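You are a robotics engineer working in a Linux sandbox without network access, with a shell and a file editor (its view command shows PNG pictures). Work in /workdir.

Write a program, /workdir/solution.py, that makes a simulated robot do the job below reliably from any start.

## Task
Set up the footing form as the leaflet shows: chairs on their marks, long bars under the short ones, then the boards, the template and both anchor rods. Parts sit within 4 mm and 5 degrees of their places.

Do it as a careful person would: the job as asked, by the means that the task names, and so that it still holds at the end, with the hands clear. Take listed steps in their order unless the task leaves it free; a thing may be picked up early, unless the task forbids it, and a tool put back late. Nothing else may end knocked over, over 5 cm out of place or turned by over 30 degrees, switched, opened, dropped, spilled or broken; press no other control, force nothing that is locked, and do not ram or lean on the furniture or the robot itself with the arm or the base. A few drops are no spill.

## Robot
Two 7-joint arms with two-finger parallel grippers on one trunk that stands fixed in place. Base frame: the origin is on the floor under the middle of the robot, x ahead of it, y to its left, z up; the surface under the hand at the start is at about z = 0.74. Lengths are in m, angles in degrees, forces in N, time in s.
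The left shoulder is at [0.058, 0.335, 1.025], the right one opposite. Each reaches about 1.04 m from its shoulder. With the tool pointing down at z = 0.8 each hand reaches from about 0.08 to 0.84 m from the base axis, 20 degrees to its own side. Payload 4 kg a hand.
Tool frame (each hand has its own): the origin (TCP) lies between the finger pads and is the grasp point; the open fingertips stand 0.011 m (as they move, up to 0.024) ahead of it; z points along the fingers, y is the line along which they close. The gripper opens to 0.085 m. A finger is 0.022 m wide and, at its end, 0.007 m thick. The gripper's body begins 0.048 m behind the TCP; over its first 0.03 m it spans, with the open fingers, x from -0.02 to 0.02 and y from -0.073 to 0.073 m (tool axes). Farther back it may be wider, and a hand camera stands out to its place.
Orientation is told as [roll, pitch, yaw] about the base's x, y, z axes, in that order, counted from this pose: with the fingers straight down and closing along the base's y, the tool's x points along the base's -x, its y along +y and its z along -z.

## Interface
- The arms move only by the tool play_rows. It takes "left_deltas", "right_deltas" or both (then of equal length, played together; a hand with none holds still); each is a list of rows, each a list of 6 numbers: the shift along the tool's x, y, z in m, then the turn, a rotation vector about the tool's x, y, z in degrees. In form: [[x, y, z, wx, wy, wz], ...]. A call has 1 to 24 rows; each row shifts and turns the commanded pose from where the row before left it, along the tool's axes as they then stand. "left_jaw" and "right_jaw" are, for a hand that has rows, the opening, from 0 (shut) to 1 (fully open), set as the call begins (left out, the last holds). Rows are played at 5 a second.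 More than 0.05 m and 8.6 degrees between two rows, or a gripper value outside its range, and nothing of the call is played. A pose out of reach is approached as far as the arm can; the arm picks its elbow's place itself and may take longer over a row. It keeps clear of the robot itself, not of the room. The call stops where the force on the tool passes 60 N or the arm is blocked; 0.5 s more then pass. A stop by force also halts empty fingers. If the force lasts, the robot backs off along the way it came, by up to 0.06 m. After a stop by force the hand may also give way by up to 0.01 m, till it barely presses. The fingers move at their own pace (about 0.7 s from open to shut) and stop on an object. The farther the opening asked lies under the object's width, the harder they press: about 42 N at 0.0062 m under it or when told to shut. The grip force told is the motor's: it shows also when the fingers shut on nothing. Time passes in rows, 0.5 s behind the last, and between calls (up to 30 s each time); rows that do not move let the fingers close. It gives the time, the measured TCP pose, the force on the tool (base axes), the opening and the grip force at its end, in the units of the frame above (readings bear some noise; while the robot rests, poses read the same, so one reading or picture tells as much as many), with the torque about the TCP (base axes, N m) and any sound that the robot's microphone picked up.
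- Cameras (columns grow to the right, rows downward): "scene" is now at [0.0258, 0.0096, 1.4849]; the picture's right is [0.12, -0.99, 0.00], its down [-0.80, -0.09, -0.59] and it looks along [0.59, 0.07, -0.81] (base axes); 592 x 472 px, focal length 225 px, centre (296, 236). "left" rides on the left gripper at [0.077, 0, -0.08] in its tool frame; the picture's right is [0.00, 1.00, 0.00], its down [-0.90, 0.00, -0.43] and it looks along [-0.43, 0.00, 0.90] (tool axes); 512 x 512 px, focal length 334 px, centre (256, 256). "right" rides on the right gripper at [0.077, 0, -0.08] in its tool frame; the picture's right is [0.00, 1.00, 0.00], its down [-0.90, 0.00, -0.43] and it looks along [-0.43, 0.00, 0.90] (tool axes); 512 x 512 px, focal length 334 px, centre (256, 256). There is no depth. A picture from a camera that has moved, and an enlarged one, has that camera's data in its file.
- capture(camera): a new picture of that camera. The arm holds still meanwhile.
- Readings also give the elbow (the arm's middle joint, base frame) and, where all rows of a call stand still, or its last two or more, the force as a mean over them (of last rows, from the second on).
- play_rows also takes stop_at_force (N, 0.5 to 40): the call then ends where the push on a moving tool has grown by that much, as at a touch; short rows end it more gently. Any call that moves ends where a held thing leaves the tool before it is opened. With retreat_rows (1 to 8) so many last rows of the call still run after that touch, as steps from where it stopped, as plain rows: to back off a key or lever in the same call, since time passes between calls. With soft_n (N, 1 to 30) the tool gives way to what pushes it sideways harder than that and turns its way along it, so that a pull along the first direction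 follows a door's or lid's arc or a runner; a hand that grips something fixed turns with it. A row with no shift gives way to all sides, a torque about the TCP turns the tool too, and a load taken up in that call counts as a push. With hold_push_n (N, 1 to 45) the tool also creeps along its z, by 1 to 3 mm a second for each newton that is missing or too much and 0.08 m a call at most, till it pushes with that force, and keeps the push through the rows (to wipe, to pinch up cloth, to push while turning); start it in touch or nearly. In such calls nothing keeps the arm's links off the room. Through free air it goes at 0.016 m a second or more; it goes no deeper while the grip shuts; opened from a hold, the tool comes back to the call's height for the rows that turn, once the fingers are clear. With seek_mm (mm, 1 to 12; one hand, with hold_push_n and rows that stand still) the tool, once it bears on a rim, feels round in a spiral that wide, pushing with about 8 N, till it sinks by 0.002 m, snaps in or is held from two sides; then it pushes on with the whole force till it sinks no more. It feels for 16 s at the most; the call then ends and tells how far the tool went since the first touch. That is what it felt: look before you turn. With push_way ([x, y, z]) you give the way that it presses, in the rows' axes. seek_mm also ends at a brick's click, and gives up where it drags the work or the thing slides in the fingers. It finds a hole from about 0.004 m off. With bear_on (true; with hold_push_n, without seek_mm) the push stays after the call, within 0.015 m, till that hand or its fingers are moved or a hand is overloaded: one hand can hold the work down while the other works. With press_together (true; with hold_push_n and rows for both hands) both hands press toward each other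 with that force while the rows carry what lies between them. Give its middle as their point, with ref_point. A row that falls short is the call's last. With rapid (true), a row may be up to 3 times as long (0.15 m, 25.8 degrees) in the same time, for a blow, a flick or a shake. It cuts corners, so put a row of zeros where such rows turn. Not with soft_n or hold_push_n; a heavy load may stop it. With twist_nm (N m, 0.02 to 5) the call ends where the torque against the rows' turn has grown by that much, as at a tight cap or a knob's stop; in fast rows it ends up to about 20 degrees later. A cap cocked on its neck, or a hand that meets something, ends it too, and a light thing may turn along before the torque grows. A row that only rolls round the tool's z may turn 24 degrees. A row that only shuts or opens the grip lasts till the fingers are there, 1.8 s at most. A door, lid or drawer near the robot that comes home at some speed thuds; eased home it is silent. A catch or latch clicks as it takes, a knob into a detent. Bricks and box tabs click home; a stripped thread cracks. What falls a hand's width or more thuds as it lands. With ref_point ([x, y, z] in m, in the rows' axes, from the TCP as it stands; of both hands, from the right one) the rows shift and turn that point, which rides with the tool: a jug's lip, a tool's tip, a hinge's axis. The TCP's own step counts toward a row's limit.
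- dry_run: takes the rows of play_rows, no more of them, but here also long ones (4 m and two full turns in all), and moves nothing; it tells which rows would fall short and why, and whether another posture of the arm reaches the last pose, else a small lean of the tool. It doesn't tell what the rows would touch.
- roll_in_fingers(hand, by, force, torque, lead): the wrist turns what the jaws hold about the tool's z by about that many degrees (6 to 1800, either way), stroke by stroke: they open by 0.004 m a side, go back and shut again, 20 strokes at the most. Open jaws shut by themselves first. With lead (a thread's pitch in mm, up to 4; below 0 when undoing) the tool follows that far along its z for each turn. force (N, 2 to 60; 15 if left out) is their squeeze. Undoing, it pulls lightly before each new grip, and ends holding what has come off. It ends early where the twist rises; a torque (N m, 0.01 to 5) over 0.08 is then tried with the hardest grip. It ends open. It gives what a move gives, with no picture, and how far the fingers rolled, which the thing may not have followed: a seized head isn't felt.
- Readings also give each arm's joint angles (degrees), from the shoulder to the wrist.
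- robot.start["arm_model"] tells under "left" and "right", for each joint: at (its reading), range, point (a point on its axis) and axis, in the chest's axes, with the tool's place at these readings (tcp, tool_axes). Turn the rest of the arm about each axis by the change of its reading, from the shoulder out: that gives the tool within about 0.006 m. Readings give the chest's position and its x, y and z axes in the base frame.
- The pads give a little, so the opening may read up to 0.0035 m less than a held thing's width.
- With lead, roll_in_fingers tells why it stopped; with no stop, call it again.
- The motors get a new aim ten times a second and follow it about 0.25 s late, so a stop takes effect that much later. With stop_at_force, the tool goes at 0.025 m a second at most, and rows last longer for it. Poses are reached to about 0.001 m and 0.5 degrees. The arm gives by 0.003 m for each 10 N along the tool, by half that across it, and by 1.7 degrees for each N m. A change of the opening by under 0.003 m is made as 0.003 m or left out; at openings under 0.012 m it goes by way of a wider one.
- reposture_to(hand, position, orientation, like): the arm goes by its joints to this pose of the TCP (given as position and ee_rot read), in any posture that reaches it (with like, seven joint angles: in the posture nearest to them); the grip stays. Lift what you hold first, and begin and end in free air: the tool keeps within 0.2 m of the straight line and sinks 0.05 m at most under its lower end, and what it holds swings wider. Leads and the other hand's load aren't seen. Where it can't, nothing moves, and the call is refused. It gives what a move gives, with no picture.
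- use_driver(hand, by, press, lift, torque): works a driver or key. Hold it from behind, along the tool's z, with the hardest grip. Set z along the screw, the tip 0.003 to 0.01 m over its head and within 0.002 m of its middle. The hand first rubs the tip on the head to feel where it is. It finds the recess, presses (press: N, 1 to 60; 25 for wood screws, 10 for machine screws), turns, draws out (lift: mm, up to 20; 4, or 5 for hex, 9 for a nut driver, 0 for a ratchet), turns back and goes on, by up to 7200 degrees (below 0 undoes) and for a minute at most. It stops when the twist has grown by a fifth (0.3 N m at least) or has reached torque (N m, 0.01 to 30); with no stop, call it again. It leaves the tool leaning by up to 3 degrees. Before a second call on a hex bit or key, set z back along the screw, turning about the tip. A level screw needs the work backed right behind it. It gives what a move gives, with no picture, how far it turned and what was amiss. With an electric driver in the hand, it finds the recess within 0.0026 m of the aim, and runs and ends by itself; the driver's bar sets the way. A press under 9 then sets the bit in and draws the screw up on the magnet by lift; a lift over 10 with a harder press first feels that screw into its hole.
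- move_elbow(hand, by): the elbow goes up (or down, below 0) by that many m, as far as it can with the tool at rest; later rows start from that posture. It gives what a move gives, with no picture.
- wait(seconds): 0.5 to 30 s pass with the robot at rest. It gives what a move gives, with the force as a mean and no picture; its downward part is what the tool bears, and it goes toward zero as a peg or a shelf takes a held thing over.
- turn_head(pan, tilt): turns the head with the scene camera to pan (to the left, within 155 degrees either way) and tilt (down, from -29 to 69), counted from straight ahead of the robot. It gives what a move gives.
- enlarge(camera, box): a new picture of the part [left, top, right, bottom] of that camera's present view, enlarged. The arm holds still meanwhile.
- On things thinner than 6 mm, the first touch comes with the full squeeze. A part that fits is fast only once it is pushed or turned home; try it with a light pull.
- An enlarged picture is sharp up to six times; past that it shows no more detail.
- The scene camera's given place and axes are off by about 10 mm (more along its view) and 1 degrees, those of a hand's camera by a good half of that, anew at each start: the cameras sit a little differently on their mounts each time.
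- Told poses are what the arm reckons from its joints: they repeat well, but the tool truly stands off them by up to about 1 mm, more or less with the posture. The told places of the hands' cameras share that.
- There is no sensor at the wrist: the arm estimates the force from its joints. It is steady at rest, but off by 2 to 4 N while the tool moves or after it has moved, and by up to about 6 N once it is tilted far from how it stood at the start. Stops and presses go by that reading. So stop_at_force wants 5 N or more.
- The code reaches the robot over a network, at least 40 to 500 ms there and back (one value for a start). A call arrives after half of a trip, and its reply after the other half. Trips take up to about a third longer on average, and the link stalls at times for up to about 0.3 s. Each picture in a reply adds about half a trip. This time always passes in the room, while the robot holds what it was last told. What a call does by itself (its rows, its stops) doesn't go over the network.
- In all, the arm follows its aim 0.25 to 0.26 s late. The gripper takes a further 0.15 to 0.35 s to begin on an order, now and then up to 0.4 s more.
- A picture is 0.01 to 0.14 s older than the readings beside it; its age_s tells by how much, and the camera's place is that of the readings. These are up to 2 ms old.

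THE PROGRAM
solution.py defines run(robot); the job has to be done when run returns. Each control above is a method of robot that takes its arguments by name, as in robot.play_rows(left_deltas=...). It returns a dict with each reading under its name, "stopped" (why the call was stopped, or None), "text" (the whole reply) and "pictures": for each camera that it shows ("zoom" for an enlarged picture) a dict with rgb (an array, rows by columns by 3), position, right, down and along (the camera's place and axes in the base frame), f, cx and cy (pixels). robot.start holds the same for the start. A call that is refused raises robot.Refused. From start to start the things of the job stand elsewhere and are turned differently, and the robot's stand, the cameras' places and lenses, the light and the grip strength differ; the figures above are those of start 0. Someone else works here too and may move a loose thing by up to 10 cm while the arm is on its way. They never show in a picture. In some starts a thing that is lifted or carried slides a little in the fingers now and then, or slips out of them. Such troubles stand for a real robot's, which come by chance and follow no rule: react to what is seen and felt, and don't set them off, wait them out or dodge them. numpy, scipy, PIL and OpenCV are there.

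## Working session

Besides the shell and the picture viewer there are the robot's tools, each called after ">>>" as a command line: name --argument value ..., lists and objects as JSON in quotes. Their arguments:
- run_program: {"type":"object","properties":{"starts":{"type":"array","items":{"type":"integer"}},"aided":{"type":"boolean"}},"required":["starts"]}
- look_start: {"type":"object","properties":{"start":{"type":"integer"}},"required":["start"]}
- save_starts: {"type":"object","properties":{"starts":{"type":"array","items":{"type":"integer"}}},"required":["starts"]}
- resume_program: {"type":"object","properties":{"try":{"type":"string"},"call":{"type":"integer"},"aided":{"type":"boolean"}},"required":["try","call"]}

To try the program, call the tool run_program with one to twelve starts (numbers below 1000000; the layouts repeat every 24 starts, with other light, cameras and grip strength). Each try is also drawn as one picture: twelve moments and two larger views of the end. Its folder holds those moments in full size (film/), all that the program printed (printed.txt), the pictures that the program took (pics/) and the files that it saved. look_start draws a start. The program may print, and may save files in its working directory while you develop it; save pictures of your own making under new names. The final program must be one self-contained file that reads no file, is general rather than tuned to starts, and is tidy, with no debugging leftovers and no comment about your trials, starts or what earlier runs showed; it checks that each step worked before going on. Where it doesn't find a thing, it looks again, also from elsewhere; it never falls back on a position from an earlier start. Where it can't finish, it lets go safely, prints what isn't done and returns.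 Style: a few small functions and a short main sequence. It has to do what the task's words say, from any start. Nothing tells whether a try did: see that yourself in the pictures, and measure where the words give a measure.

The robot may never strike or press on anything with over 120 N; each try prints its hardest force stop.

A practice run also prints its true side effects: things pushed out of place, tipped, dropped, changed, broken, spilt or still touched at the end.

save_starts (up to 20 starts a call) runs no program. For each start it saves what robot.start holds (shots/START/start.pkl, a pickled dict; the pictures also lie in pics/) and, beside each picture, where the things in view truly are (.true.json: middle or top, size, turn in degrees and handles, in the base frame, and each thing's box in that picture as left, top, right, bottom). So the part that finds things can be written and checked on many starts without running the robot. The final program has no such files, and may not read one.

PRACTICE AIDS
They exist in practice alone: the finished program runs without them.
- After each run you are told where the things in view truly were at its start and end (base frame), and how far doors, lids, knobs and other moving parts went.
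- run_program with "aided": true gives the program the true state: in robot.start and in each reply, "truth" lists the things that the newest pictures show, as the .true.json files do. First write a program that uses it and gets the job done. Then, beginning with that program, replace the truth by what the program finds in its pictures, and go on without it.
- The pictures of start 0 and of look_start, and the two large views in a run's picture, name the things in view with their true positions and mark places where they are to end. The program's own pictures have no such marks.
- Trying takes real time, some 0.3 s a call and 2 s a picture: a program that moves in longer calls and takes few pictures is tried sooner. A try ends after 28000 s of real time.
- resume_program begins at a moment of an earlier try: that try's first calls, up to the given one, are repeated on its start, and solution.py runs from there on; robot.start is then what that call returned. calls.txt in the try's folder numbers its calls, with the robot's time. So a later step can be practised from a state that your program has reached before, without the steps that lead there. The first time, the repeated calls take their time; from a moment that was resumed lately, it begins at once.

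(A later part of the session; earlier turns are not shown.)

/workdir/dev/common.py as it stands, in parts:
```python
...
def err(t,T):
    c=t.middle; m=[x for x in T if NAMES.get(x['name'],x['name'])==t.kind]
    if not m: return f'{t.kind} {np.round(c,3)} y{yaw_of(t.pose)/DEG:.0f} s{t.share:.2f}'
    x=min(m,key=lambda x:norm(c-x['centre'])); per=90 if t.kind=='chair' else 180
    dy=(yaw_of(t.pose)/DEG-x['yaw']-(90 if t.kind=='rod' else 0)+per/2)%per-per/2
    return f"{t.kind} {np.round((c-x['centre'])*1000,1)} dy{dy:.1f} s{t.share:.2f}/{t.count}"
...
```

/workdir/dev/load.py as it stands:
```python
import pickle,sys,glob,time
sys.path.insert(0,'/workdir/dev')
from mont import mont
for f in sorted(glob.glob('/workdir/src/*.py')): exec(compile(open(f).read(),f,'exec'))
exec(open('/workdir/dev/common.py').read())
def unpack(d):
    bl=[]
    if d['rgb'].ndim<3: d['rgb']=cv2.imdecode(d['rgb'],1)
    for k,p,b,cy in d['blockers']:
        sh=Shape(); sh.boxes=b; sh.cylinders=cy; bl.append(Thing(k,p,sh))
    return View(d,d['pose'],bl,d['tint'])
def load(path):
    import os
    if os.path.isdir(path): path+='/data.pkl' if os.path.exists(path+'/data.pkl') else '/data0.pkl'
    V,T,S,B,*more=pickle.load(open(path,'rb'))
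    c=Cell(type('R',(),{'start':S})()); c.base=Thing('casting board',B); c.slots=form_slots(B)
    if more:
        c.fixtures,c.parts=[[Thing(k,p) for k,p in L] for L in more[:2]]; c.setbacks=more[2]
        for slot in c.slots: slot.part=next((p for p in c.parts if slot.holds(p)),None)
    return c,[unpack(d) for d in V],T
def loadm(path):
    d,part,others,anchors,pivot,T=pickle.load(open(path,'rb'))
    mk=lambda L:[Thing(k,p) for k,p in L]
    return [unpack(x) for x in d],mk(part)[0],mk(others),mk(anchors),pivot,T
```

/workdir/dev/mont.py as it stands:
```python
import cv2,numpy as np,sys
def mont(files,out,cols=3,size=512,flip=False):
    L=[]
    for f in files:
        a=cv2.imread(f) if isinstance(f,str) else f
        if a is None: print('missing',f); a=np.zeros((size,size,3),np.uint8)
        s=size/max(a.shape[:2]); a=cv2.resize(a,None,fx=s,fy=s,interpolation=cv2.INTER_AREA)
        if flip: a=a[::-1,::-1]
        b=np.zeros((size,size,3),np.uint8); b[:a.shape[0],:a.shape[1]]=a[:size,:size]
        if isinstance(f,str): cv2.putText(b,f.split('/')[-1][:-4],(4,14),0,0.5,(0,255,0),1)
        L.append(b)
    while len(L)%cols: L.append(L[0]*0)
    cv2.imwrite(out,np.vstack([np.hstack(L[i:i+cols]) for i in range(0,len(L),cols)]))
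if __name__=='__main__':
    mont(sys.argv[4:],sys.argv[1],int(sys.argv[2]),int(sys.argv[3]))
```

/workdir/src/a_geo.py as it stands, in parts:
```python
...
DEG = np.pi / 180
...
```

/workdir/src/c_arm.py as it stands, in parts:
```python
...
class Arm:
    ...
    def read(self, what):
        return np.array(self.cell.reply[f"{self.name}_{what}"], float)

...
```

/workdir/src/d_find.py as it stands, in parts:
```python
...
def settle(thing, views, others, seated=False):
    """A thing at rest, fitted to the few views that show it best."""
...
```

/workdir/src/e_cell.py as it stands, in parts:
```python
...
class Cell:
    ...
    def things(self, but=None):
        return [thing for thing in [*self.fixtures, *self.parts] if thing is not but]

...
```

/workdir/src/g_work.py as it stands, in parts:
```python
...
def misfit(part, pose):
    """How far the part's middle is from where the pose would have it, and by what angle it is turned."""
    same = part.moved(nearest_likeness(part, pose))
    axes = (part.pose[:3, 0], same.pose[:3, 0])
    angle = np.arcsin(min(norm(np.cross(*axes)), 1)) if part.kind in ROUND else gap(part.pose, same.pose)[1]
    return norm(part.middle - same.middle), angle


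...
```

>>> run_program --starts '[24,25]' --aided true

```text
start 24: the program ran to its end; ended at 991 s after 714 calls; force stops 0; side effects: none; picture: runs/012_start24/film.png
truly, at the start (base frame, m): casting board middle [0.63, 0.11, 0.753], turned -92.0 degrees; bar chair middle [0.474, -0.285, 0.77], turned -23.0 degrees; bar chair middle [0.594, -0.378, 0.77], turned -84.0 degrees; bar chair middle [0.646, -0.458, 0.77], turned 108.0 degrees; bar chair middle [0.852, -0.188, 0.77], turned 54.0 degrees; long rebar middle [0.585, -0.132, 0.759], turned 0.0 degrees; long rebar middle [0.585, -0.216, 0.759], turned 0.0 degrees; short rebar middle [0.585, -0.174, 0.759], turned 0.0 degrees; short rebar middle [0.718, -0.359, 0.746], turned 105.0 degrees; short form board middle [0.654, 0.333, 0.792], turned -1.0 degrees; short form board middle [0.64, 0.384, 0.792], turned -1.0 degrees; long form board middle [0.645, 0.429, 0.784], turned 3.0 degrees; long form board middle [0.627, 0.475, 0.784], turned 0.0 degrees; anchor template middle [0.65, 0.59, 0.749], turned 156.0 degrees; anchor rod middle [0.83, 0.051, 0.753], turned 9.0 degrees; anchor rod middle [0.801, -0.406, 0.753], turned -20.0 degrees
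truly, at the end (base frame, m): casting board middle [0.63, 0.11, 0.753], turned -92.0 degrees; bar chair middle [0.682, 0.181, 0.782], turned -2.0 degrees; bar chair middle [0.677, 0.033, 0.782], turned -92.0 degrees; bar chair middle [0.582, 0.184, 0.782], turned 178.0 degrees; bar chair middle [0.578, 0.038, 0.782], turned -3.0 degrees; long rebar middle [0.58, 0.111, 0.788], turned 88.0 degrees; long rebar middle [0.68, 0.107, 0.788], turned 88.0 degrees; short rebar middle [0.633, 0.183, 0.801], turned -2.0 degrees; short rebar middle [0.627, 0.036, 0.801], turned 177.0 degrees; short form board middle [0.633, 0.247, 0.804], turned -2.0 degrees; short form board middle [0.625, -0.026, 0.804], turned -2.0 degrees; long form board middle [0.74, 0.107, 0.797], turned -92.0 degrees; long form board middle [0.518, 0.114, 0.797], turned -92.0 degrees; anchor template middle [0.65, 0.59, 0.749], turned 156.0 degrees; anchor rod middle [0.566, -0.384, 0.753], turned 24.0 degrees; anchor rod middle [0.801, -0.406, 0.753], turned -20.0 degrees
Looking again: there is no way to move the rod
Looking again: there is no way to move the template
Looking again: there is no free place for the chair
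Looking again: no short bar is to be seen
filled 10 setbacks 4 real 1073s cpu 117s

start 25: the program ran to its end; ended at 938 s after 577 calls; force stops 0; side effects: none; picture: runs/012_start25/film.png
truly, at the start (base frame, m): casting board middle [0.645, 0.051, 0.753], turned -86.0 degrees; bar chair middle [0.651, -0.382, 0.77], turned -42.0 degrees; bar chair middle [0.463, -0.323, 0.77], turned 54.0 degrees; bar chair middle [0.717, -0.486, 0.77], turned -93.0 degrees; bar chair middle [0.848, -0.256, 0.77], turned 97.0 degrees; long rebar middle [0.585, -0.186, 0.759], turned 1.0 degrees; long rebar middle [0.586, -0.27, 0.759], turned 1.0 degrees; short rebar middle [0.586, -0.228, 0.759], turned 1.0 degrees; short rebar middle [0.515, -0.398, 0.746], turned -10.0 degrees; short form board middle [0.655, 0.284, 0.792], turned 4.0 degrees; short form board middle [0.64, 0.33, 0.792], turned 0.0 degrees; long form board middle [0.679, 0.375, 0.784], turned -2.0 degrees; long form board middle [0.636, 0.439, 0.784], turned 1.0 degrees; anchor template middle [0.814, 0.557, 0.749], turned 162.0 degrees; anchor rod middle [0.838, -0.365, 0.753], turned 118.0 degrees; anchor rod middle [0.582, -0.454, 0.753], turned 151.0 degrees
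truly, at the end (base frame, m): casting board middle [0.645, 0.051, 0.753], turned -86.0 degrees; bar chair middle [0.6, -0.026, 0.782], turned 4.0 degrees; bar chair middle [0.69, 0.129, 0.782], turned 93.0 degrees; bar chair middle [0.698, -0.02, 0.782], turned -87.0 degrees; bar chair middle [0.591, 0.124, 0.782], turned 93.0 degrees; long rebar middle [0.596, 0.047, 0.788], turned 93.0 degrees; long rebar middle [0.694, 0.054, 0.788], turned 94.0 degrees; short rebar middle [0.649, -0.023, 0.801], turned 3.0 degrees; short rebar middle [0.642, 0.127, 0.801], turned 3.0 degrees; short form board middle [0.637, 0.187, 0.805], turned 4.0 degrees; short form board middle [0.654, -0.085, 0.805], turned 4.0 degrees; long form board middle [0.756, 0.059, 0.796], turned -87.0 degrees; long form board middle [0.534, 0.043, 0.796], turned -86.0 degrees; anchor template middle [0.645, 0.051, 0.851], turned 94.0 degrees; anchor rod middle [0.647, 0.015, 0.838], turned 64.0 degrees; anchor rod middle [0.642, 0.086, 0.838], turned 52.0 degrees
filled 15 setbacks 0 real 1016s cpu 88s
```

```bash
cd /workdir; cut -c1-210 runs/012_start25/log.txt | sed 's/ open 0.0[0-9]*//' | awk '/FILL long bar/{f=1} f'
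```

```text
[334s c202] FILL long bar [0.695 0.054 0.788]
[344s c207]   look long bar [ 0.7 -0.7 -2.5] dy-0.9 s0.98/116 0.96/92 0.98/103 0.88/55 #14
[344s c208]  plan long bar [ 0.587 -0.271  0.756] r 0.9 g[-4. 17.] [c0.0 lean15 tw-8 L0.451 o31] [c0.9 lean18 tw67 L0.663 o31]
[362s c220]   track long bar [2.8 0.3 0.4] dy-0.8 s0.91/175 fits 1 inhand [-0.8 -0.6  2.8] [-0.1 -0.6  0.2] #15
[365s c223]   track long bar [ 0.1  0.6 -0.1] dy-1.2 s0.86/173 fits 2 inhand [ 0.9  0.1 -3.1] [-0.1 -0.1  0.4] #16
[367s c226]   track long bar [-0.  -0.4 -0. ] dy-1.2 s0.89/171 fits 1 inhand [ 0.4 -0.1 -2.7] [-0.1 -0.2  0.4] #17
[373s c228]   let go at [0.6943 0.0535 0.7881] F [-0.8 -2.1  2.9]
[383s c236]   inspect long bar [ 0.5 -0.7 -0.1] dy-1.2 s0.97/222 off [-0.8 -0.5 -0.2] [-0.   0.   0.1] others 90 83 83 86 #18
[383s c236] FILL long bar [0.595 0.049 0.788]
[394s c241]   look long bar [-1.   0.3 -1.9] dy-0.3 s0.98/116 0.97/92 #19
[394s c242]  plan long bar [ 0.585 -0.188  0.757] r 4.0 g[-1. 22.] [c2.8 lean18 tw-13 L0.457 o25] [c0.2 lean15 tw63 L0.626 o31]
[414s c254]   track long bar [ 0.6  0.  -1. ] dy-0.7 s0.71/175 fits 19 inhand [ 1.7  0.9 -1.3] [-0.1  0.1  0.3] #20
[420s c257]   track long bar [ 0.9  1.2 -1. ] dy-1.3 s0.95/175 fits 1 inhand [ 1.7  0.3 -0.8] [-0.1  0.   0.3] #21
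[426s c259]   let go at [0.5961 0.0478 0.7874] F [-1.2 -0.6  0.9]
[436s c267]   inspect long bar [-0.3  0.8 -0.1] dy-0.3 s0.98/223 off [-1.   0.6 -0.1] [-0.   0.   0.2] others 75 83 84 88 84 #22
[436s c267] FILL short bar [ 0.649 -0.023  0.801]
[443s c272]   look short bar [-0.1 -0.1 -2.3] dy-0.8 s0.98/88  #23
[443s c273]  plan short bar [ 0.586 -0.231  0.757] r 0.0 g[-4. 17.] [c0.0 lean15 tw-14 L0.458 o31] [c0.0 lean15 tw-29 L0.601 o31]
[460s c285]   track short bar [-0.5  0.6 -1.5] dy-0.7 s0.85/125 fits 1 inhand [-0.3 -0.2 -0.3] [-0.1 -0.3  0.5] #24
[465s c287]   let go at [ 0.6489 -0.0221  0.8004] F [-0.2 -0.2  1.2]
[473s c294]   inspect short bar [-0.6  0.2 -0.4] dy-0.2 s0.75/184 off [ 0.7  0.1 -0.2] [ 0.  -0.   0.3] others 81 79 92 79 95 85 #25
[473s c294] FILL short bar [0.641 0.126 0.801]
[481s c299]   look short bar [-0.6  0.5  0.3] dy-0.7 s0.74/91 0.87/134 #26
[481s c300]  plan short bar [ 0.514 -0.398  0.746] r 2.3 g[-1. 22.] [c0.7 lean15 tw-4 L0.381 o31] [c0.6 lean15 tw-40 L0.686 o31]
[499s c312]   track short bar [ 0.1 -0.2  1.4] dy-1.0 s0.79/129 fits 19 inhand [-0.8  1.   0.7] [-0.1 -0.1  0.3] #27
[507s c314]   let go at [0.6412 0.1253 0.7998] F [-0.7 -1.8  0.1]
[516s c321]   inspect short bar [ 1.   0.4 -0.4] dy-0.7 s0.83/181 off [-1.9 -1.3 -0.2] [ 0.  -0.   0.1] others 86 78 83 92 93 82 70 #28
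[516s c321] ASIDE rod
[529s c326]   look rod [-0.2 -0.6  0. ] dy-1.9 s0.90/133  #29
[529s c327]  plan rod [ 0.858 -0.356  0.756] r 6.5 g[-24.  18.] [c0.2 lean22 tw33 L0.677 o31] [c4.3 lean22 tw108 L0.675 o31]
[550s c338]    play failed right stopped in row 9 (right hand): the force on the tool changed by as much as was asked; the commanded pose now lies on the row's line, as far along as t [0.0017 0.0064] [-22.7  67
[550s c338]   let go at [ 0.7003 -0.3982  0.7558] F [-1.9 -2.   3.3]
[556s c341] FILL short board [ 0.652 -0.085  0.752]
[570s c349]   look short board [ 0.5 -0.2  0.4] dy-0.1 s0.88/164 0.82/263 0.93/194 0.91/243 #30
[570s c350]  plan short board [0.64 0.33 0.74] l 0.9 g[-28.  87.] [c0.2 lean15 tw0 L0.484 o37] [c0.0 lean15 tw44 L0.655 o37]
[590s c362]   track short board [ 0.   0.5 -1.7] dy-0.7 s0.83/248 fits 1 inhand [-0.8 -1.9  1.5] [-0.5 -0.   0.6] #31
[592s c365]   track short board [-0.2  0.3 -1.7] dy-0.8 s0.86/250 fits 1 inhand [-1.4 -1.7  2.2] [-0.7  0.4  0.6] #32
[599s c369]   let go at [ 0.6534 -0.0848  0.7502] F [-0.6  0.5 -2.4]
[608s c377]   inspect short board [-1.5  0.3  0.3] dy-0.5 s0.85/491 off [-0.1 -0.  -0.2] [0.  0.  0.4] others 82 90 89 85 95 80 74 53 #33
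[608s c377] FILL short board [0.638 0.188 0.752]
[616s c382]   look short board [0.2 0.6 0.4] dy-0.5 s0.94/171 0.87/210 #34
[616s c383]  plan short board [0.655 0.285 0.74 ] l 0.0 g[-3. 87.] [c0.0 lean15 tw10 L0.526 o37] [c0.0 lean15 tw20 L0.530 o37]
[630s c393]   track short board [ 1.1  0.9 -0.2] dy-0.4 s0.77/288 fits 19 inhand [-0.2  0.4  0.9] [0.2 0.2 0.5] #35
[640s c397]   let go at [0.638  0.1873 0.751 ] F [-1.6  0.5 -1.4]
[649s c405]   inspect short board [1.8 0.4 0.4] dy-0.8 s0.83/479 off [-1.9  0.5 -0. ] [-0.   0.   0.1] others 85 78 90 86 95 74 54 70 98 #36
[649s c405] FILL long board [0.756 0.057 0.752]
[658s c410]   look long board [1.4 1.2 0.1] dy-0.2 s0.97/121 0.90/174 #37
[658s c411]  plan long board [0.68  0.376 0.74 ] l 2.4 g[-6. 86.] [c0.6 lean45 tw-9 L0.400 o31] [c1.1 lean45 tw-83 L0.689 o37]
[678s c423]   track long board [-0.2 -0.6 -0.4] dy-0.3 s0.84/430 fits 2 inhand [-6.8  3.   5.9] [-0.3  1.   1.1] #38
[680s c426]   track long board [ 0.8 -0.6 -0.8] dy-0.3 s0.84/432 fits 1 inhand [-5.6  1.7  4. ] [0.1 1.4 1. ] #39
[682s c429]   track long board [ 0.4 -1.1 -1.2] dy-0.2 s0.85/430 fits 1 inhand [-5.2  1.6  4.6] [0.1 1.3 1. ] #40
[692s c433]   let go at [0.7569 0.0574 0.7515] F [-2.1 -1.3 -1.9]
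[704s c441]   inspect long board [ 0.6 -1.4 -0.8] dy-0.1 s0.93/423 off [-0.   0.4  0.1] [-0.1 -0.1  0.2] others 87 82 84 89 65 72 81 60 82 88 #41
[704s c441] FILL long board [0.534 0.046 0.752]
[711s c446]   look long board [0.4 1.1 0.1] dy-0.4 s0.89/122 1.00/137 #42
[711s c447]  plan long board [0.636 0.44  0.74 ] l 0.2 g[-3. 87.] [c0.0 lean15 tw-11 L0.515 o37] [c0.2 lean15 tw-63 L0.526 o37]
[730s c459]   track long board [ 0.7  2.1 -1.8] dy-1.3 s0.90/424 fits 2 inhand [-7.1 -0.3  9.1] [0.5 0.3 1.2] #43
[733s c462]   track long board [ 0.7  2.2 -2.2] dy-1.3 s0.88/407 fits 1 inhand [-6.7 -0.5  9.3] [0.5 0.4 1.2] #44
[743s c466]   let go at [0.5363 0.0447 0.7506] F [-0.9  0.5  0.2]
[753s c474]   inspect long board [ 0.7  1.1 -0.1] dy-0.0 s0.94/464 off [-1.1 -0.4 -0.2] [-0.2 -0.1  0.1] others 76 87 83 80 52 73 76 65 86 84 74 #45
[753s c474] FILL template [0.645 0.051 0.841]
[761s c479]   look template [1.1 1.2 0.1] dy0.3 s1.00/186  #46
[761s c480]  plan template [0.815 0.558 0.74 ] l 0.7 g[-5. 28.] [c0.3 lean25 tw-41 L0.679 o56] [c0.3 lean25 tw-73 L0.611 o56]
[779s c492]   track template [-0.2  0.7 -1. ] dy-0.4 s0.88/367 fits 1 inhand [-0.6  0.6 -0.3] [-0.   0.   0.5] #47
[782s c495]   track template [ 0.1  0.5 -0.6] dy-1.0 s0.89/360 fits 1 inhand [-0.4  0.4 -0.6] [0.  0.  0.5] #48
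[787s c497]   let go at [0.6463 0.0514 0.8411] F [ 0.  -1.2  2.1]
[796s c504]   inspect template [ 0.3  0.1 -0.1] dy-0.9 s0.91/507 off [-0.1 -0.4 -0.2] [-0.1 -0.1  0.2] others 88 85 84 82 89 64 65 67 83 77 90 86 #49
[796s c504] FILL rod [0.647 0.017 0.86 ]
[796s c505]    dry run refuses right
[812s c513]   look rod [ 0.4 -0.8  0.1] dy-1.7 s0.86/133 0.75/130 #50
[812s c514]  plan rod [ 0.701 -0.398  0.756] r 2.5 g[42.  9.] [c1.5 lean41 tw-106 L0.670 o31] [c0.9 lean42 tw92 L0.653 o31]
[837s c527]   track rod [ 0.2 -0.   0.1] dy-14.9 s0.94/193 fits 1 inhand [-1.1 -0.1 -0.3] [ 0.   0.1 -0. ] #51
[847s c530]   let go at [0.647  0.0155 0.8599] F [-1.1 -0.9  2.8]
[858s c537]   inspect rod [0.1 0.4 0.3] dy66.6 s0.84/181 off [-0.1  1.2  0.7] [ 0.  -0.   0.1] others 85 84 86 80 87 60 72 59 81 96 90 88 93 #52
[858s c537] FILL rod [0.643 0.086 0.86 ]
[872s c543]   look rod [-0.3 -0.3 -4.3] dy1.9 s0.87/133  #53
[872s c544]  plan rod [ 0.592 -0.434  0.752] r 4.3 g[41. 11.] [c2.7 lean34 tw-125 L0.634 o31] [c1.2 lean48 tw98 L0.653 o31]
[899s c557]   track rod [ 2.6 -0.8 -1.2] dy23.2 s0.98/129 fits 1 inhand [ 0.9 -0.3  0.6] [ 0.3  0.8 -0.3] #54
[902s c560]   track rod [ 3.2 -1.  -0.4] dy-2.4 s1.00/131 fits 1 inhand [-1.   0.   0.6] [ 0.2  1.3 -0.2] #55
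[904s c563]   track rod [ 2.8 -1.  -0.5] dy-33.3 s0.99/130 fits 1 inhand [-1.1 -0.3  0.9] [ 0.2  1.6 -0.3] #56
[913s c566]   let go at [0.6439 0.0868 0.8606] F [-0.4 -1.2  7.5]
[928s c574]   inspect rod [ 0.8  0.9 -0.7] dy57.3 s0.90/181 off [-0.1  1.1 -0.7] [-0.1 -0.   0.1] others 89 88 88 78 87 60 65 67 91 87 93 98 92 91 #57
[937s c577] filled 15 setbacks 0 real 1016s cpu 88s
```

```bash
cd /workdir && cut -c1-230 runs/012_start24/log.txt | sed 's/ open 0.0[0-9]*//' | awk '/ASIDE/{f=1} f'
```

```text
[509s c366] ASIDE rod
[509s c367]    dry run refuses left
[509s c368]    dry run refuses left
[509s c369]    dry run refuses left
[509s c370]    dry run refuses left
[509s c371]    dry run refuses left
[509s c371] SETBACK in choose_plan there is no way to move the rod ['short bar [ 0.2 -0.4 -0.4] dy0.6 s0.79/184', 'short bar [-0.9  0.4 -0.9] dy1.0 s0.78/182'] #37
[579s c417] stock 15 4 [] 83 76 73 84 97 87 84 0 0 0 0 0 0 0 0
[579s c417] ASIDE rod
[596s c422]   look rod [ 0.5 -0.4  0.1] dy1.5 s0.78/135  #38
[596s c423]  plan rod [0.835 0.029 0.756] l 12.1 g[-38.  22.] [c2.2 lean43 tw-76 L0.687 o25] [c6.0 lean42 tw-18 L0.666 o31]
[617s c434]   let go at [ 0.5903 -0.4004  0.7574] F [-1.7  0.7 -4.2]
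[622s c437] FILL short board [0.633 0.247 0.752]
[630s c443]   look short board [-0.9  0.5  0.2] dy-0.4 s0.88/152 0.87/163 0.80/227 #39
[630s c444]  plan short board [0.653 0.334 0.74 ] l 0.7 g[22. 87.] [c0.0 lean15 tw-1 L0.546 o37] [c0.0 lean15 tw8 L0.536 o37]
[644s c456]   track short board [-0.5 -0.1 -0.8] dy-0.3 s0.86/114 fits 1 inhand [-0.1 -0.   0.5] [-0.1  0.6 -0. ] #40
[646s c459]   track short board [-0.4  0.  -1.2] dy-0.3 s0.89/117 fits 1 inhand [-0.1 -0.1  0.7] [-0.2  1.  -0.1] #41
[651s c463]   let go at [0.6336 0.2462 0.7524] F [-2.6 -0.2 -2.4]
[659s c471]   inspect short board [-0.6  0.2  0.4] dy0.2 s0.87/489 off [-0.5  0.2 -0. ] [-0.1  0.2  0.6] others 78 87 80 95 67 61 65 90 #42
[659s c471] FILL short board [ 0.626 -0.026  0.752]
[667s c476]   look short board [-0.9  0.9  0.3] dy-0.3 s0.80/153 0.78/157 0.91/240 #43
[667s c477]  plan short board [0.639 0.385 0.74 ] l 1.0 g[22. 87.] [c0.3 lean15 tw-7 L0.535 o31] [c0.0 lean15 tw34 L0.634 o37]
[683s c489]   track short board [-1.9  0.5 -1.5] dy-0.7 s0.82/113 fits 1 inhand [-0.5 -0.2  1.2] [-0.2  0.1  0.1] #44
[689s c493]   let go at [ 0.6262 -0.0259  0.752 ] F [-0.5  1.7 -3.5]
[698s c501]   inspect short board [0.2 0.4 0.4] dy0.5 s0.85/233 off [-2.1  0.2 -0. ] [0. 0. 0.] others 89 79 0 86 92 77 35 88 100 #45
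[698s c501] NOT FILLED short board
[698s c501] FILL short board [ 0.626 -0.026  0.752]
[698s c502]    dry run refuses right
[705s c507]   look short board [-1.2 -0.1  0.4] dy-0.4 s0.81/161  #46
[705s c508]  plan short board [ 0.627 -0.027  0.752] l 0.0 g[-3. 87.] [c0.0 lean15 tw34 L0.614 o37] [c0.0 lean15 tw35 L0.614 o37]
[718s c520]   track short board [-0.4  0.3 -0.8] dy-0.6 s0.86/93 fits 1 inhand [0.7 0.1 0.8] [0.4 0.1 0.1] #47
[724s c524]   let go at [ 0.6263 -0.0255  0.7513] F [-1.1  0.5 -3.4]
[732s c531]   inspect short board [0.1 0.1 0.4] dy-0.1 s0.84/236 off [-1.  -0.5 -0.1] [-0.  -0.   0.4] others 92 79 0 87 92 76 46 88 100 #48
[732s c531] FILL long board [0.741 0.107 0.752]
[740s c536]   look long board [-1.5  0.2  0. ] dy-0.8 s0.94/116 0.87/245 0.99/227 #49
[740s c537]  plan long board [0.644 0.429 0.74 ] l 2.5 g[-3. 87.] [c0.3 lean15 tw-8 L0.520 o31] [c2.2 lean15 tw-79 L0.709 o37]
[758s c549]   track long board [ 0.1  1.2 -0.8] dy-0.2 s0.90/373 fits 1 inhand [-0.7 -0.2  0.2] [0.8 0.3 0.1] #50
[765s c552]    play failed left stopped in row 17 (left hand): the force on the tool changed by as much as was asked; the commanded pose now lies on the row's line, as far along as t [0.0355 0.0061] [-162.1  -68.9 -134.5   25.8  -
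[765s c552]   NOT DOWN [-2.1 -0.1 40.4] [-0.8  0.1 -2.4]
[767s c555]   track long board [0.1 1.  0.2] dy0.6 s0.90/378 fits 1 inhand [-0.7 -0.2  0.8] [ 0.4  0.4 -0. ] #51
[775s c559]   let go at [0.7407 0.1081 0.7519] F [-3.2  0.4 -4.3]
[785s c566]   inspect long board [-0.1  1.2  0.2] dy0.5 s0.98/294 off [-0.2  0.4  0.1] [-0.2  0.1 -0.1] others 87 86 90 90 61 92 65 62 92 84 #52
[785s c566] FILL long board [0.519 0.113 0.752]
[790s c571]   look long board [0.6 0.4 0. ] dy-0.9 s0.89/116 1.00/247 #53
[790s c572]  plan long board [0.628 0.475 0.74 ] l 0.3 g[-3. 87.] [c0.0 lean15 tw-17 L0.516 o37] [c0.3 lean15 tw-75 L0.495 o37]
[806s c583]   track long board [-0.2 -1.6 -0. ] dy-0.0 s0.76/370 fits 19 inhand [0.2 0.4 0.3] [ 0.7 -0.  -0.6] #54
[812s c586]   track long board [-0.3 -0.1 -0.9] dy0.0 s0.82/362 fits 1 inhand [-0.7 -0.7  0.5] [ 0.8 -0.1 -0.6] #55
[818s c589]    play failed left stopped in row 17 (left hand): the force on the tool changed by as much as was asked; the commanded pose now lies on the row's line, as far along as t [0.0354 0.0092] [-139.   -40.8 -134.8   93.2  -
[818s c589]   NOT DOWN [ 0.3 -1.  40.4] [ 0.2  0.2 -4.8]
[820s c592]   track long board [-0.4 -0.  -0.6] dy0.2 s0.80/371 fits 19 inhand [-0.8 -0.7  0.4] [ 0.5 -0.  -0.3] #56
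[831s c595]    play failed left stopped in row 18 (left hand): the force on the tool changed by as much as was asked; the commanded pose now lies on the row's line, as far along as t [0.0285 0.0035] [-138.8  -41.7 -134.3   93.4  -
[831s c595]   NOT DOWN [ 0.4  2.1 33.4] [ 0.   2.8 -1.7]
[833s c598]   track long board [ 0.5 -0.2 -2.1] dy-0.1 s0.85/366 fits 2 inhand [-2.7 -1.8  1.1] [ 0.9  3.  -0.6] #57
[834s c601]   track long board [ 0.9 -0.4 -2.9] dy-0.3 s0.80/372 fits 19 inhand [-1.5 -1.5  2.1] [ 0.8  3.5 -0.2] #58
[840s c604]   track long board [ 0.9 -0.1 -2.8] dy0.1 s0.84/373 fits 1 inhand [-1.9 -1.7  2. ] [ 0.8  3.5 -0.1] #59
[846s c607]    play failed left stopped in row 16 (left hand): the force on the tool changed by as much as was asked; the commanded pose now lies on the row's line, as far along as t [0.0352 0.0048] [-135.5  -41.8 -131.8   91.6  -
[846s c607]   NOT DOWN [ 0.5  0.4 40.2] [ 0.   0.  -3.4]
[848s c610]   track long board [ 0.9  0.2 -3.2] dy-0.2 s0.85/373 fits 1 inhand [-2.5 -2.1  2.1] [0.6 3.2 0.2] #60
[857s c614]   let go at [0.5195 0.1141 0.7499] F [3.4 1.4 0.2]
[866s c621]   inspect long board [-0.3 -0.9 -1. ] dy0.1 s0.92/428 off [-0.4  0.  -0.1] [-0.3  0.2  0.1] others 93 77 85 80 52 69 58 80 79 83 77 #61
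[866s c621] FILL template [0.63  0.11  0.841]
[866s c622]    dry run refuses left
[866s c623]    dry run refuses left
[866s c624]    dry run refuses left
[866s c625]    dry run refuses left
[866s c626]    dry run refuses left
[866s c626] SETBACK in choose_plan there is no way to move the template ['long board [-0.3 -0.9 -1. ] dy0.1 s0.92/428', 'long board [-1.5  1.4  0.5] dy-0.2 s0.73/82'] #62
[929s c674] stock 15 4 [] 97 87 0 0 0 0 0 0 0 0 0 0 0 60 86
[929s c674] FILL chair [0.682 0.184 0.752]
[929s c674] ASIDE chair
[929s c674] SETBACK in set_aside there is no free place for the chair ['long board [-0.3 -0.9 -1. ] dy0.1 s0.92/428', 'rod [1.3 0.6 0.1] dy-10.9 s0.86/395'] #63
[991s c714] stock 13 4 ['short bar'] 97 87 0 0 0 0 0 0 0 0 0 0 86
[991s c714] FILL short bar [0.632 0.185 0.801]
[991s c714] SETBACK in fill no short bar is to be seen ['long board [-0.3 -0.9 -1. ] dy0.1 s0.92/428', 'short bar [  76.  -103.2  -36.9] dy2.0 s0.41/212'] #64
[991s c714] filled 10 setbacks 4 real 1073s cpu 117s
```

View /workdir/runs/012_start25/film.png

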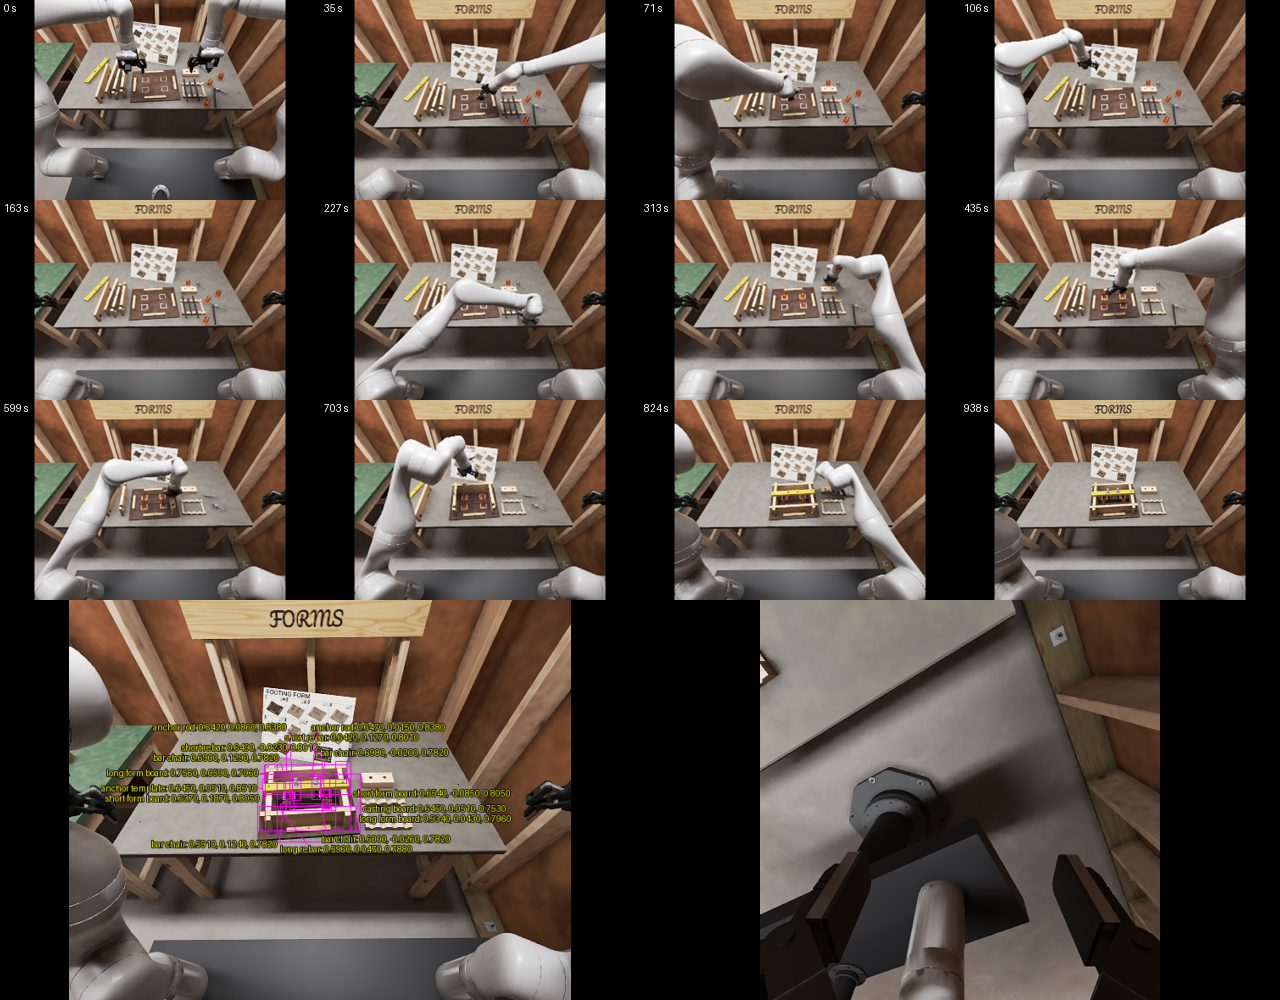

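```bash
cd /workdir && python3 - <<'EOF'
import pickle,glob,numpy as np
S=pickle.load(open('shots/0/start.pkl','rb'))
m=S['arm_model']['left']
for k in m: print(k,np.round(m[k],3).tolist())
for r in ('012_start24','012_start25'):
  for f in sorted(glob.glob(f'runs/{r}/s*.pkl'),key=lambda f:int(f.split('/s')[-1][:-4])):
    d=pickle.load(open(f,'rb'))['reply']; print(f.split('/')[-1],np.round(d['left_joint angles']).astype(int),np.round(d['right_joint angles']).astype(int))
EOF
cat > dev/t10.py <<'EOF'
exec(open('dev/load.py').read())
c,vs,T=load(sys.argv[1])
for s in c.slots:
    if s.part:
        f=settle(s.part,vs,c.things(but=s.part),True); d,a=misfit(f,s.pose); d0,a0=misfit(s.part,s.pose)
        print(f'{d0*1000:.1f} {a0/DEG:.1f} -> {d*1000:.1f} {a/DEG:.1f}',err(s.part,T),'->',err(f,T))
EOF
python3 dev/t10.py runs/012_start24/data2.pkl
```

```text
at [-19.57, 33.48, -55.69, 88.59, 28.43, 73.12, 139.91]
range [[-175.0, 175.0], [-126.0, 126.0], [-175.0, 175.0], [2.0, 145.0], [-175.0, 175.0], [-117.0, 117.0], [-175.0, 175.0]]
point [[0.06, 0.33, -0.128], [0.058, 0.335, 0.0], [0.165, 0.38, 0.176], [0.272, 0.414, 0.354], [0.422, 0.281, 0.296], [0.499, 0.215, 0.266], [0.499, 0.215, 0.098]]
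axis [[0.0, 0.0, -1.0], [-0.335, 0.942, 0.0], [0.52, 0.185, 0.834], [0.46, 0.762, -0.456], [0.732, -0.616, -0.29], [0.644, 0.765, -0.0], [0.0, -0.0, -1.0]]
3.4 2.3 -> 4.2 2.4 chair [-1.6 -0.2 -1.4] dy0.3 s0.00/0 -> chair [-0.8 -1.2 -1.5] dy-0.2 s0.84/226
1.5 2.3 -> 1.5 2.1 chair [-0.6  1.2  0.7] dy-0.1 s0.00/0 -> chair [-0.5  0.2  0.7] dy0.5 s0.85/323
2.7 1.1 -> 2.6 1.4 chair [-0.3 -0.3 -0.2] dy-0.5 s0.00/0 -> chair [-0.1 -0.2 -0.2] dy-0.8 s0.77/232
1.7 0.6 -> 2.7 1.5 chair [-1.4 -0.4  0.4] dy2.0 s0.00/0 -> chair [-1.6  0.8  0.2] dy0.1 s0.86/215
1.5 1.0 -> 2.1 0.6 long bar [-0.1  0.3 -0.2] dy-0.5 s0.00/0 -> long bar [-0.1 -0.2 -0.3] dy-0.1 s0.65/350
0.3 0.3 -> 0.4 0.7 long bar [-0.1  0.4  0.1] dy0.4 s0.00/0 -> long bar [-0.3  0.8  0. ] dy-0.1 s0.71/372
2.2 0.3 -> 2.1 0.6 short bar [-0.3  0.3 -0.4] dy0.3 s0.00/0 -> short bar [-0.4  0.3 -0.5] dy-0.0 s0.53/357
2.3 2.3 -> 2.1 2.7 short bar [-0.8 -0.3 -2. ] dy0.6 s0.00/0 -> short bar [-0.3 -0.4 -2. ] dy-0.1 s0.62/305
0.8 0.3 -> 0.8 0.5 short board [-0.5  0.1  0.4] dy0.4 s0.00/0 -> short board [-0.6 -0.3  0.4] dy0.4 s0.82/881
1.9 0.3 -> 2.7 0.5 short board [-0.3  1.   0.4] dy0.7 s0.00/0 -> short board [-1.4  0.8  0.4] dy0.6 s0.79/625
1.4 0.3 -> 1.5 0.4 long board [-0.2  1.3 -0.8] dy0.3 s0.00/0 -> long board [-0.8  0.4 -0.8] dy0.6 s0.81/798
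0.9 0.5 -> 2.3 1.0 long board [-0.3 -0.9 -1. ] dy0.1 s0.00/0 -> long board [-0.4  1.  -1.2] dy-0.3 s0.88/672Traceback (most recent call last):
  File "<stdin>", line 4, in <module>
    return _wrapfunc(a, 'round', decimals=decimals, out=out)
    return _wrapit(obj, method, *args, **kwds)
    result = getattr(arr, method)(*args, **kwds)
numpy._core._exceptions._UFuncOutputCastingError: Cannot cast ufunc 'multiply' output from dtype('float64') to dtype('bool') with casting rule 'same_kind'
```

View /workdir/runs/012_start25/o055_track.jpg

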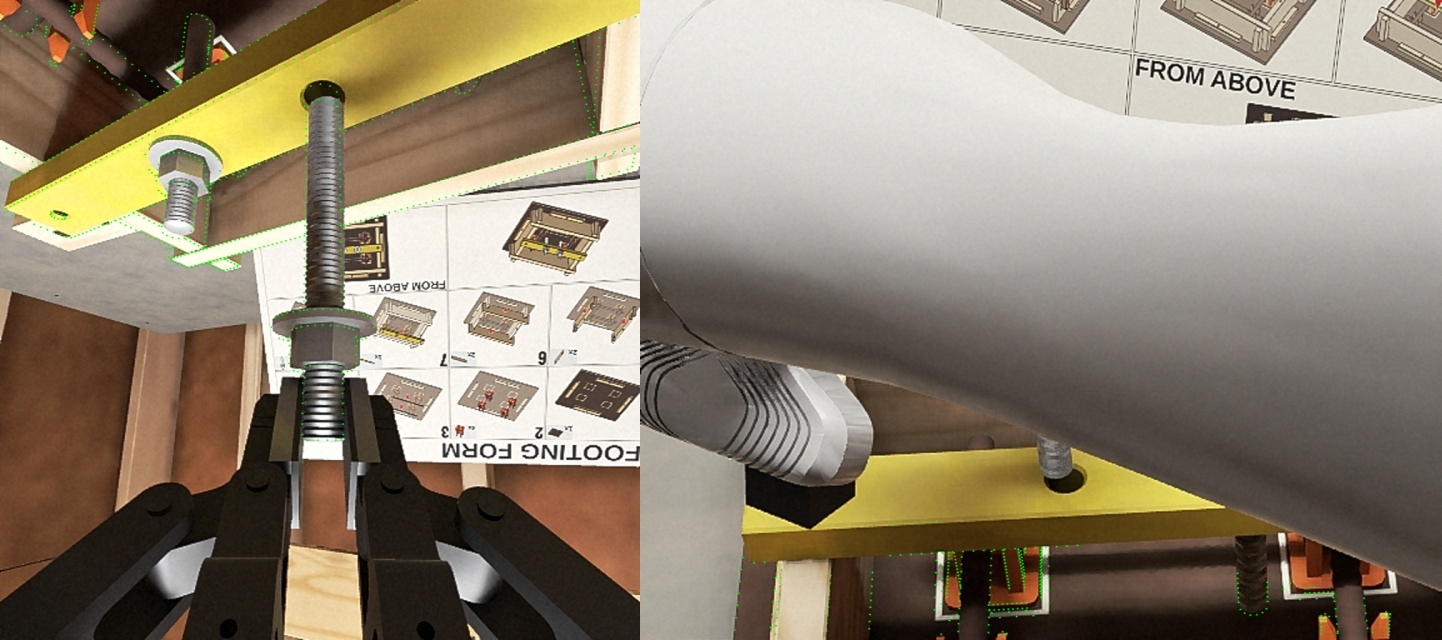

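```bash
cd /workdir && python3 - <<'EOF'
import pickle,glob,numpy as np
for r in ('012_start24','012_start25'):
  for f in sorted(glob.glob(f'runs/{r}/s*.pkl'),key=lambda f:int(f.split('/s')[-1][:-4])):
    d=pickle.load(open(f,'rb'))['reply']; print(f.split('/')[-1],*np.round(d['left_joint angles']).astype(int),'|',*np.round(d['right_joint angles']).astype(int))
EOF
cut -c1-170 runs/012_start24/log.txt | sed 's/ open 0.0[0-9]*//' | awk '/ASIDE/{exit} 1' | grep -v "look\|plan" | cut -d']' -f2-
```

```text
s82.pkl -88 9 -61 101 8 75 -3 | -13 3 24 103 -1 74 8
s110.pkl -136 -41 -123 92 -55 48 44 | -13 3 24 103 -1 74 8
s141.pkl -151 -19 -94 100 -19 79 32 | 33 39 4 76 -5 40 4
s168.pkl -151 -19 -94 100 -19 79 32 | 44 42 0 71 0 42 1
s203.pkl -151 -19 -94 100 -19 79 32 | 38 30 4 94 -4 32 3
s237.pkl -151 -19 -94 100 -19 79 32 | 34 45 -2 64 2 46 -1
s271.pkl -151 -19 -94 100 -19 79 32 | 38 35 -4 82 4 38 -3
s309.pkl -151 -19 -94 100 -19 79 32 | 44 45 5 61 -5 49 3
s339.pkl -151 -19 -94 100 -19 79 32 | 44 46 5 60 -6 49 4
s437.pkl -118 -71 -136 51 -83 43 63 | 2 4 41 103 -2 74 10
s471.pkl -130 -39 -107 100 -60 54 52 | 2 4 41 103 -2 74 10
s501.pkl -116 -47 -114 84 -60 58 43 | 2 4 41 103 -2 74 10
s531.pkl -116 -47 -114 84 -60 58 43 | 2 4 41 103 -2 74 10
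s566.pkl -134 -52 -115 73 -62 62 39 | 2 4 41 103 -2 74 10
s621.pkl -106 -30 -106 115 -58 44 56 | 2 4 41 103 -2 74 10
s674.pkl -152 -17 -95 101 -18 78 32 | 4 3 42 103 -2 74 10
s714.pkl -152 -16 -97 101 -17 78 30 | 17 4 57 104 -3 74 12
s83.pkl -78 7 -48 101 5 74 0 | -10 3 27 102 -1 75 9
s110.pkl -78 7 -48 101 5 74 1 | 31 38 10 77 -10 40 8
s144.pkl -11 43 -51 86 52 47 -38 | -2 3 36 103 -2 74 10
s175.pkl -94 12 -70 101 13 76 -8 | 32 28 4 97 -4 30 4
s202.pkl -94 12 -70 101 13 76 -8 | 42 37 3 80 -4 38 3
s236.pkl -94 12 -70 101 13 76 -8 | 33 42 3 69 -4 44 3
s267.pkl -94 12 -70 101 13 76 -8 | 36 32 2 89 -2 35 2
s294.pkl -94 12 -70 101 12 76 -8 | 30 32 5 86 -5 37 4
s341.pkl -94 12 -70 101 12 76 -8 | -23 64 -13 45 -10 78 109
s377.pkl 10 50 -55 70 54 56 -32 | -25 4 11 102 -1 75 8
s405.pkl -22 35 -56 98 49 44 -40 | -25 4 11 102 -1 75 8
s441.pkl 38 45 36 68 144 -51 -158 | -25 4 11 102 -1 75 8
s474.pkl 60 22 40 109 147 -32 -149 | -25 4 11 102 -1 75 8
s504.pkl 52 31 44 86 146 -49 -154 | -25 4 11 102 -1 75 8
s537.pkl 38 22 100 104 157 -81 -142 | 21 33 -15 78 12 46 -8
 stock 15 4 [] 83 76 73 84 97 94 93 92 94 97 97 93 94 87 84
 FILL chair [0.682 0.184 0.752]
   track chair [-0.3  1.5 -0.9] dy-0.9 s0.94/98 fits 1 inhand [ 0.2 -0.6  0.1] [0.1 0.5 0.3] #2
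   let go at [0.6823 0.1831 0.7517] F [-2.6 -1.2  2.1]
   inspect chair [-0.4  1.1 -0. ] dy0.5 s0.91/261 off [-0.7 -0.1 -0. ] [ 0. -0.  1.] others  #3
 FILL chair [0.678 0.034 0.752]
   track chair [0.6 0.7 0.1] dy0.2 s0.82/235 fits 1 inhand [-0.3 -0.9  0.5] [-0.4  0.5 -0.1] #5
   let go at [0.6778 0.0332 0.7514] F [ 1.8 -0.1  2.3]
   inspect chair [0.4 0.5 0.1] dy2.9 s0.82/329 off [-0.3  0.2  0.1] [ 0.  -0.   2.4] others 70 #6
 FILL chair [0.582 0.186 0.752]
   track chair [-1.1 -0.3 -0.1] dy-0.1 s0.93/140 fits 1 inhand [-0.3 -1.1  0.1] [-0.   0.3  0.3] #8
   let go at [0.5816 0.1858 0.7517] F [1.3 0.5 4.2]
   inspect chair [-0.5  0.1  0.1] dy1.0 s0.93/262 off [-1.2  0.   0.1] [ 0.1 -0.1  0.5] others 79 91 #9
 FILL chair [0.578 0.036 0.752]
   track chair [0.1 0.1 1.4] dy0.8 s0.83/67 fits 2 inhand [ 1.  -1.1 -1. ] [ 0.7 -0.2 -1.1] #12
   track chair [ 0.5 -0.1  1.4] dy0.7 s0.83/67 fits 1 inhand [ 0.7 -1.2 -0.8] [ 0.7  0.  -1.1] #13
   let go at [0.5785 0.0381 0.753 ] F [0.3 0.7 2. ]
   inspect chair [ 0.3 -0.4  0.3] dy1.9 s0.97/296 off [ 1.2 -0.6  0.3] [0.  0.  0.3] others 71 80 75 #14
 FILL long bar [0.68  0.109 0.788]
   track long bar [-0.3  0.8 -0.2] dy0.8 s0.75/161 fits 19 inhand [-0.6 -0.3  0.6] [-0.1  0.6  0.1] #16
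   track long bar [ 0.3  0.5 -1. ] dy0.2 s0.89/163 fits 1 inhand [-0.8 -0.5  2.4] [-0.1  1.   0.1] #17
   track long bar [-0.7  0.3  0.2] dy0.3 s0.89/162 fits 1 inhand [-0.4  0.1  1. ] [-0.1  0.9  0.2] #18
   let go at [0.6793 0.108  0.7878] F [1.7 1.2 2.9]
   inspect long bar [-0.   0.3 -0.2] dy0.5 s0.98/217 off [-0.5 -1.3 -0.3] [ 0.  -0.   0.1] others 88 93 83 89 #19
 FILL long bar [0.58  0.111 0.788]
   track long bar [ 0.3 -0.4 -0.7] dy0.6 s0.84/185 fits 5 inhand [-2.7 -1.6  4.4] [ 0.4  0.3 -0.1] #21
   track long bar [-0.  -0.1  0. ] dy0.4 s0.94/183 fits 2 inhand [-1.1 -0.1  0.1] [0.1 0.3 0.1] #22
   track long bar [-0.1 -0.7 -0.9] dy0.9 s0.97/183 fits 1 inhand [-1.2 -0.   0.8] [0.1 0.3 0. ] #23
   let go at [0.581  0.1117 0.7875] F [ 0.6  1.1 -0.1]
   inspect long bar [ 0.1 -0.8 -0.1] dy1.0 s0.97/222 off [ 0.8  0.6 -0.1] [ 0.  -0.   0.3] others 89 87 81 94 84 #24
 FILL short bar [0.632 0.185 0.801]
    dry run refuses left
    dry run refuses left
   track short bar [-0.8  0.6  1.4] dy1.0 s0.91/70 fits 1 inhand [-1.6  1.   0.1] [-0.1 -0.3  0. ] #26
   track short bar [ 4.7 -0.3 -3. ] dy0.5 s0.72/72 fits 19 inhand [2.  0.9 6.2] [ 0.  -0.6 -0.1] #27
   track short bar [ 4.  -0.7 -2.5] dy0.6 s0.73/72 fits 19 inhand [1.5 0.5 4. ] [ 0.1  2.6 -0.1] #28
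   track short bar [ 0.5  0.3 -2.8] dy0.5 s0.90/70 fits 3 inhand [-1.   0.6  2.8] [ 0.1 -0.  -0.1] #29
   let go at [0.6304 0.1828 0.7991] F [ 0.9  0.8 -0.9]
   inspect short bar [-1.4  0.3 -0.4] dy0.8 s0.78/184 off [ 2.8  0.3 -0.2] [ 0.  -0.   0.1] others 83 80 93 91 90 87 #30
 NOT FILLED short bar
 FILL short bar [0.632 0.185 0.801]
    dry run refuses left
    dry run refuses left
    dry run refuses left
    dry run refuses left
   track short bar [-0.6  1.8 -0.4] dy0.7 s0.91/70 fits 1 inhand [-0.8 -0.6  0.3] [-0.  -0.2  0. ] #32
   let go at [0.6323 0.1843 0.8   ] F [1.5 1.6 0. ]
   inspect short bar [-1.1  0.4 -0.4] dy1.0 s0.78/178 off [-0.4  0.6 -0.2] [ 0.  -0.   0.3] others 88 79 90 87 93 87 #33
 FILL short bar [0.628 0.035 0.801]
   track short bar [ 0.1 -0.2 -0. ] dy0.6 s0.80/129 fits 19 inhand [0.6 0.8 0.4] [-0.   0.1 -0.1] #35
   let go at [0.6273 0.0367 0.8006] F [-0.4 -1.2  3.3]
   inspect short bar [ 0.2 -0.4 -0.4] dy0.6 s0.79/184 off [ 0.4  0.4 -0.1] [ 0. -0.  0.] others 87 85 81 97 95 83 79 #36
```

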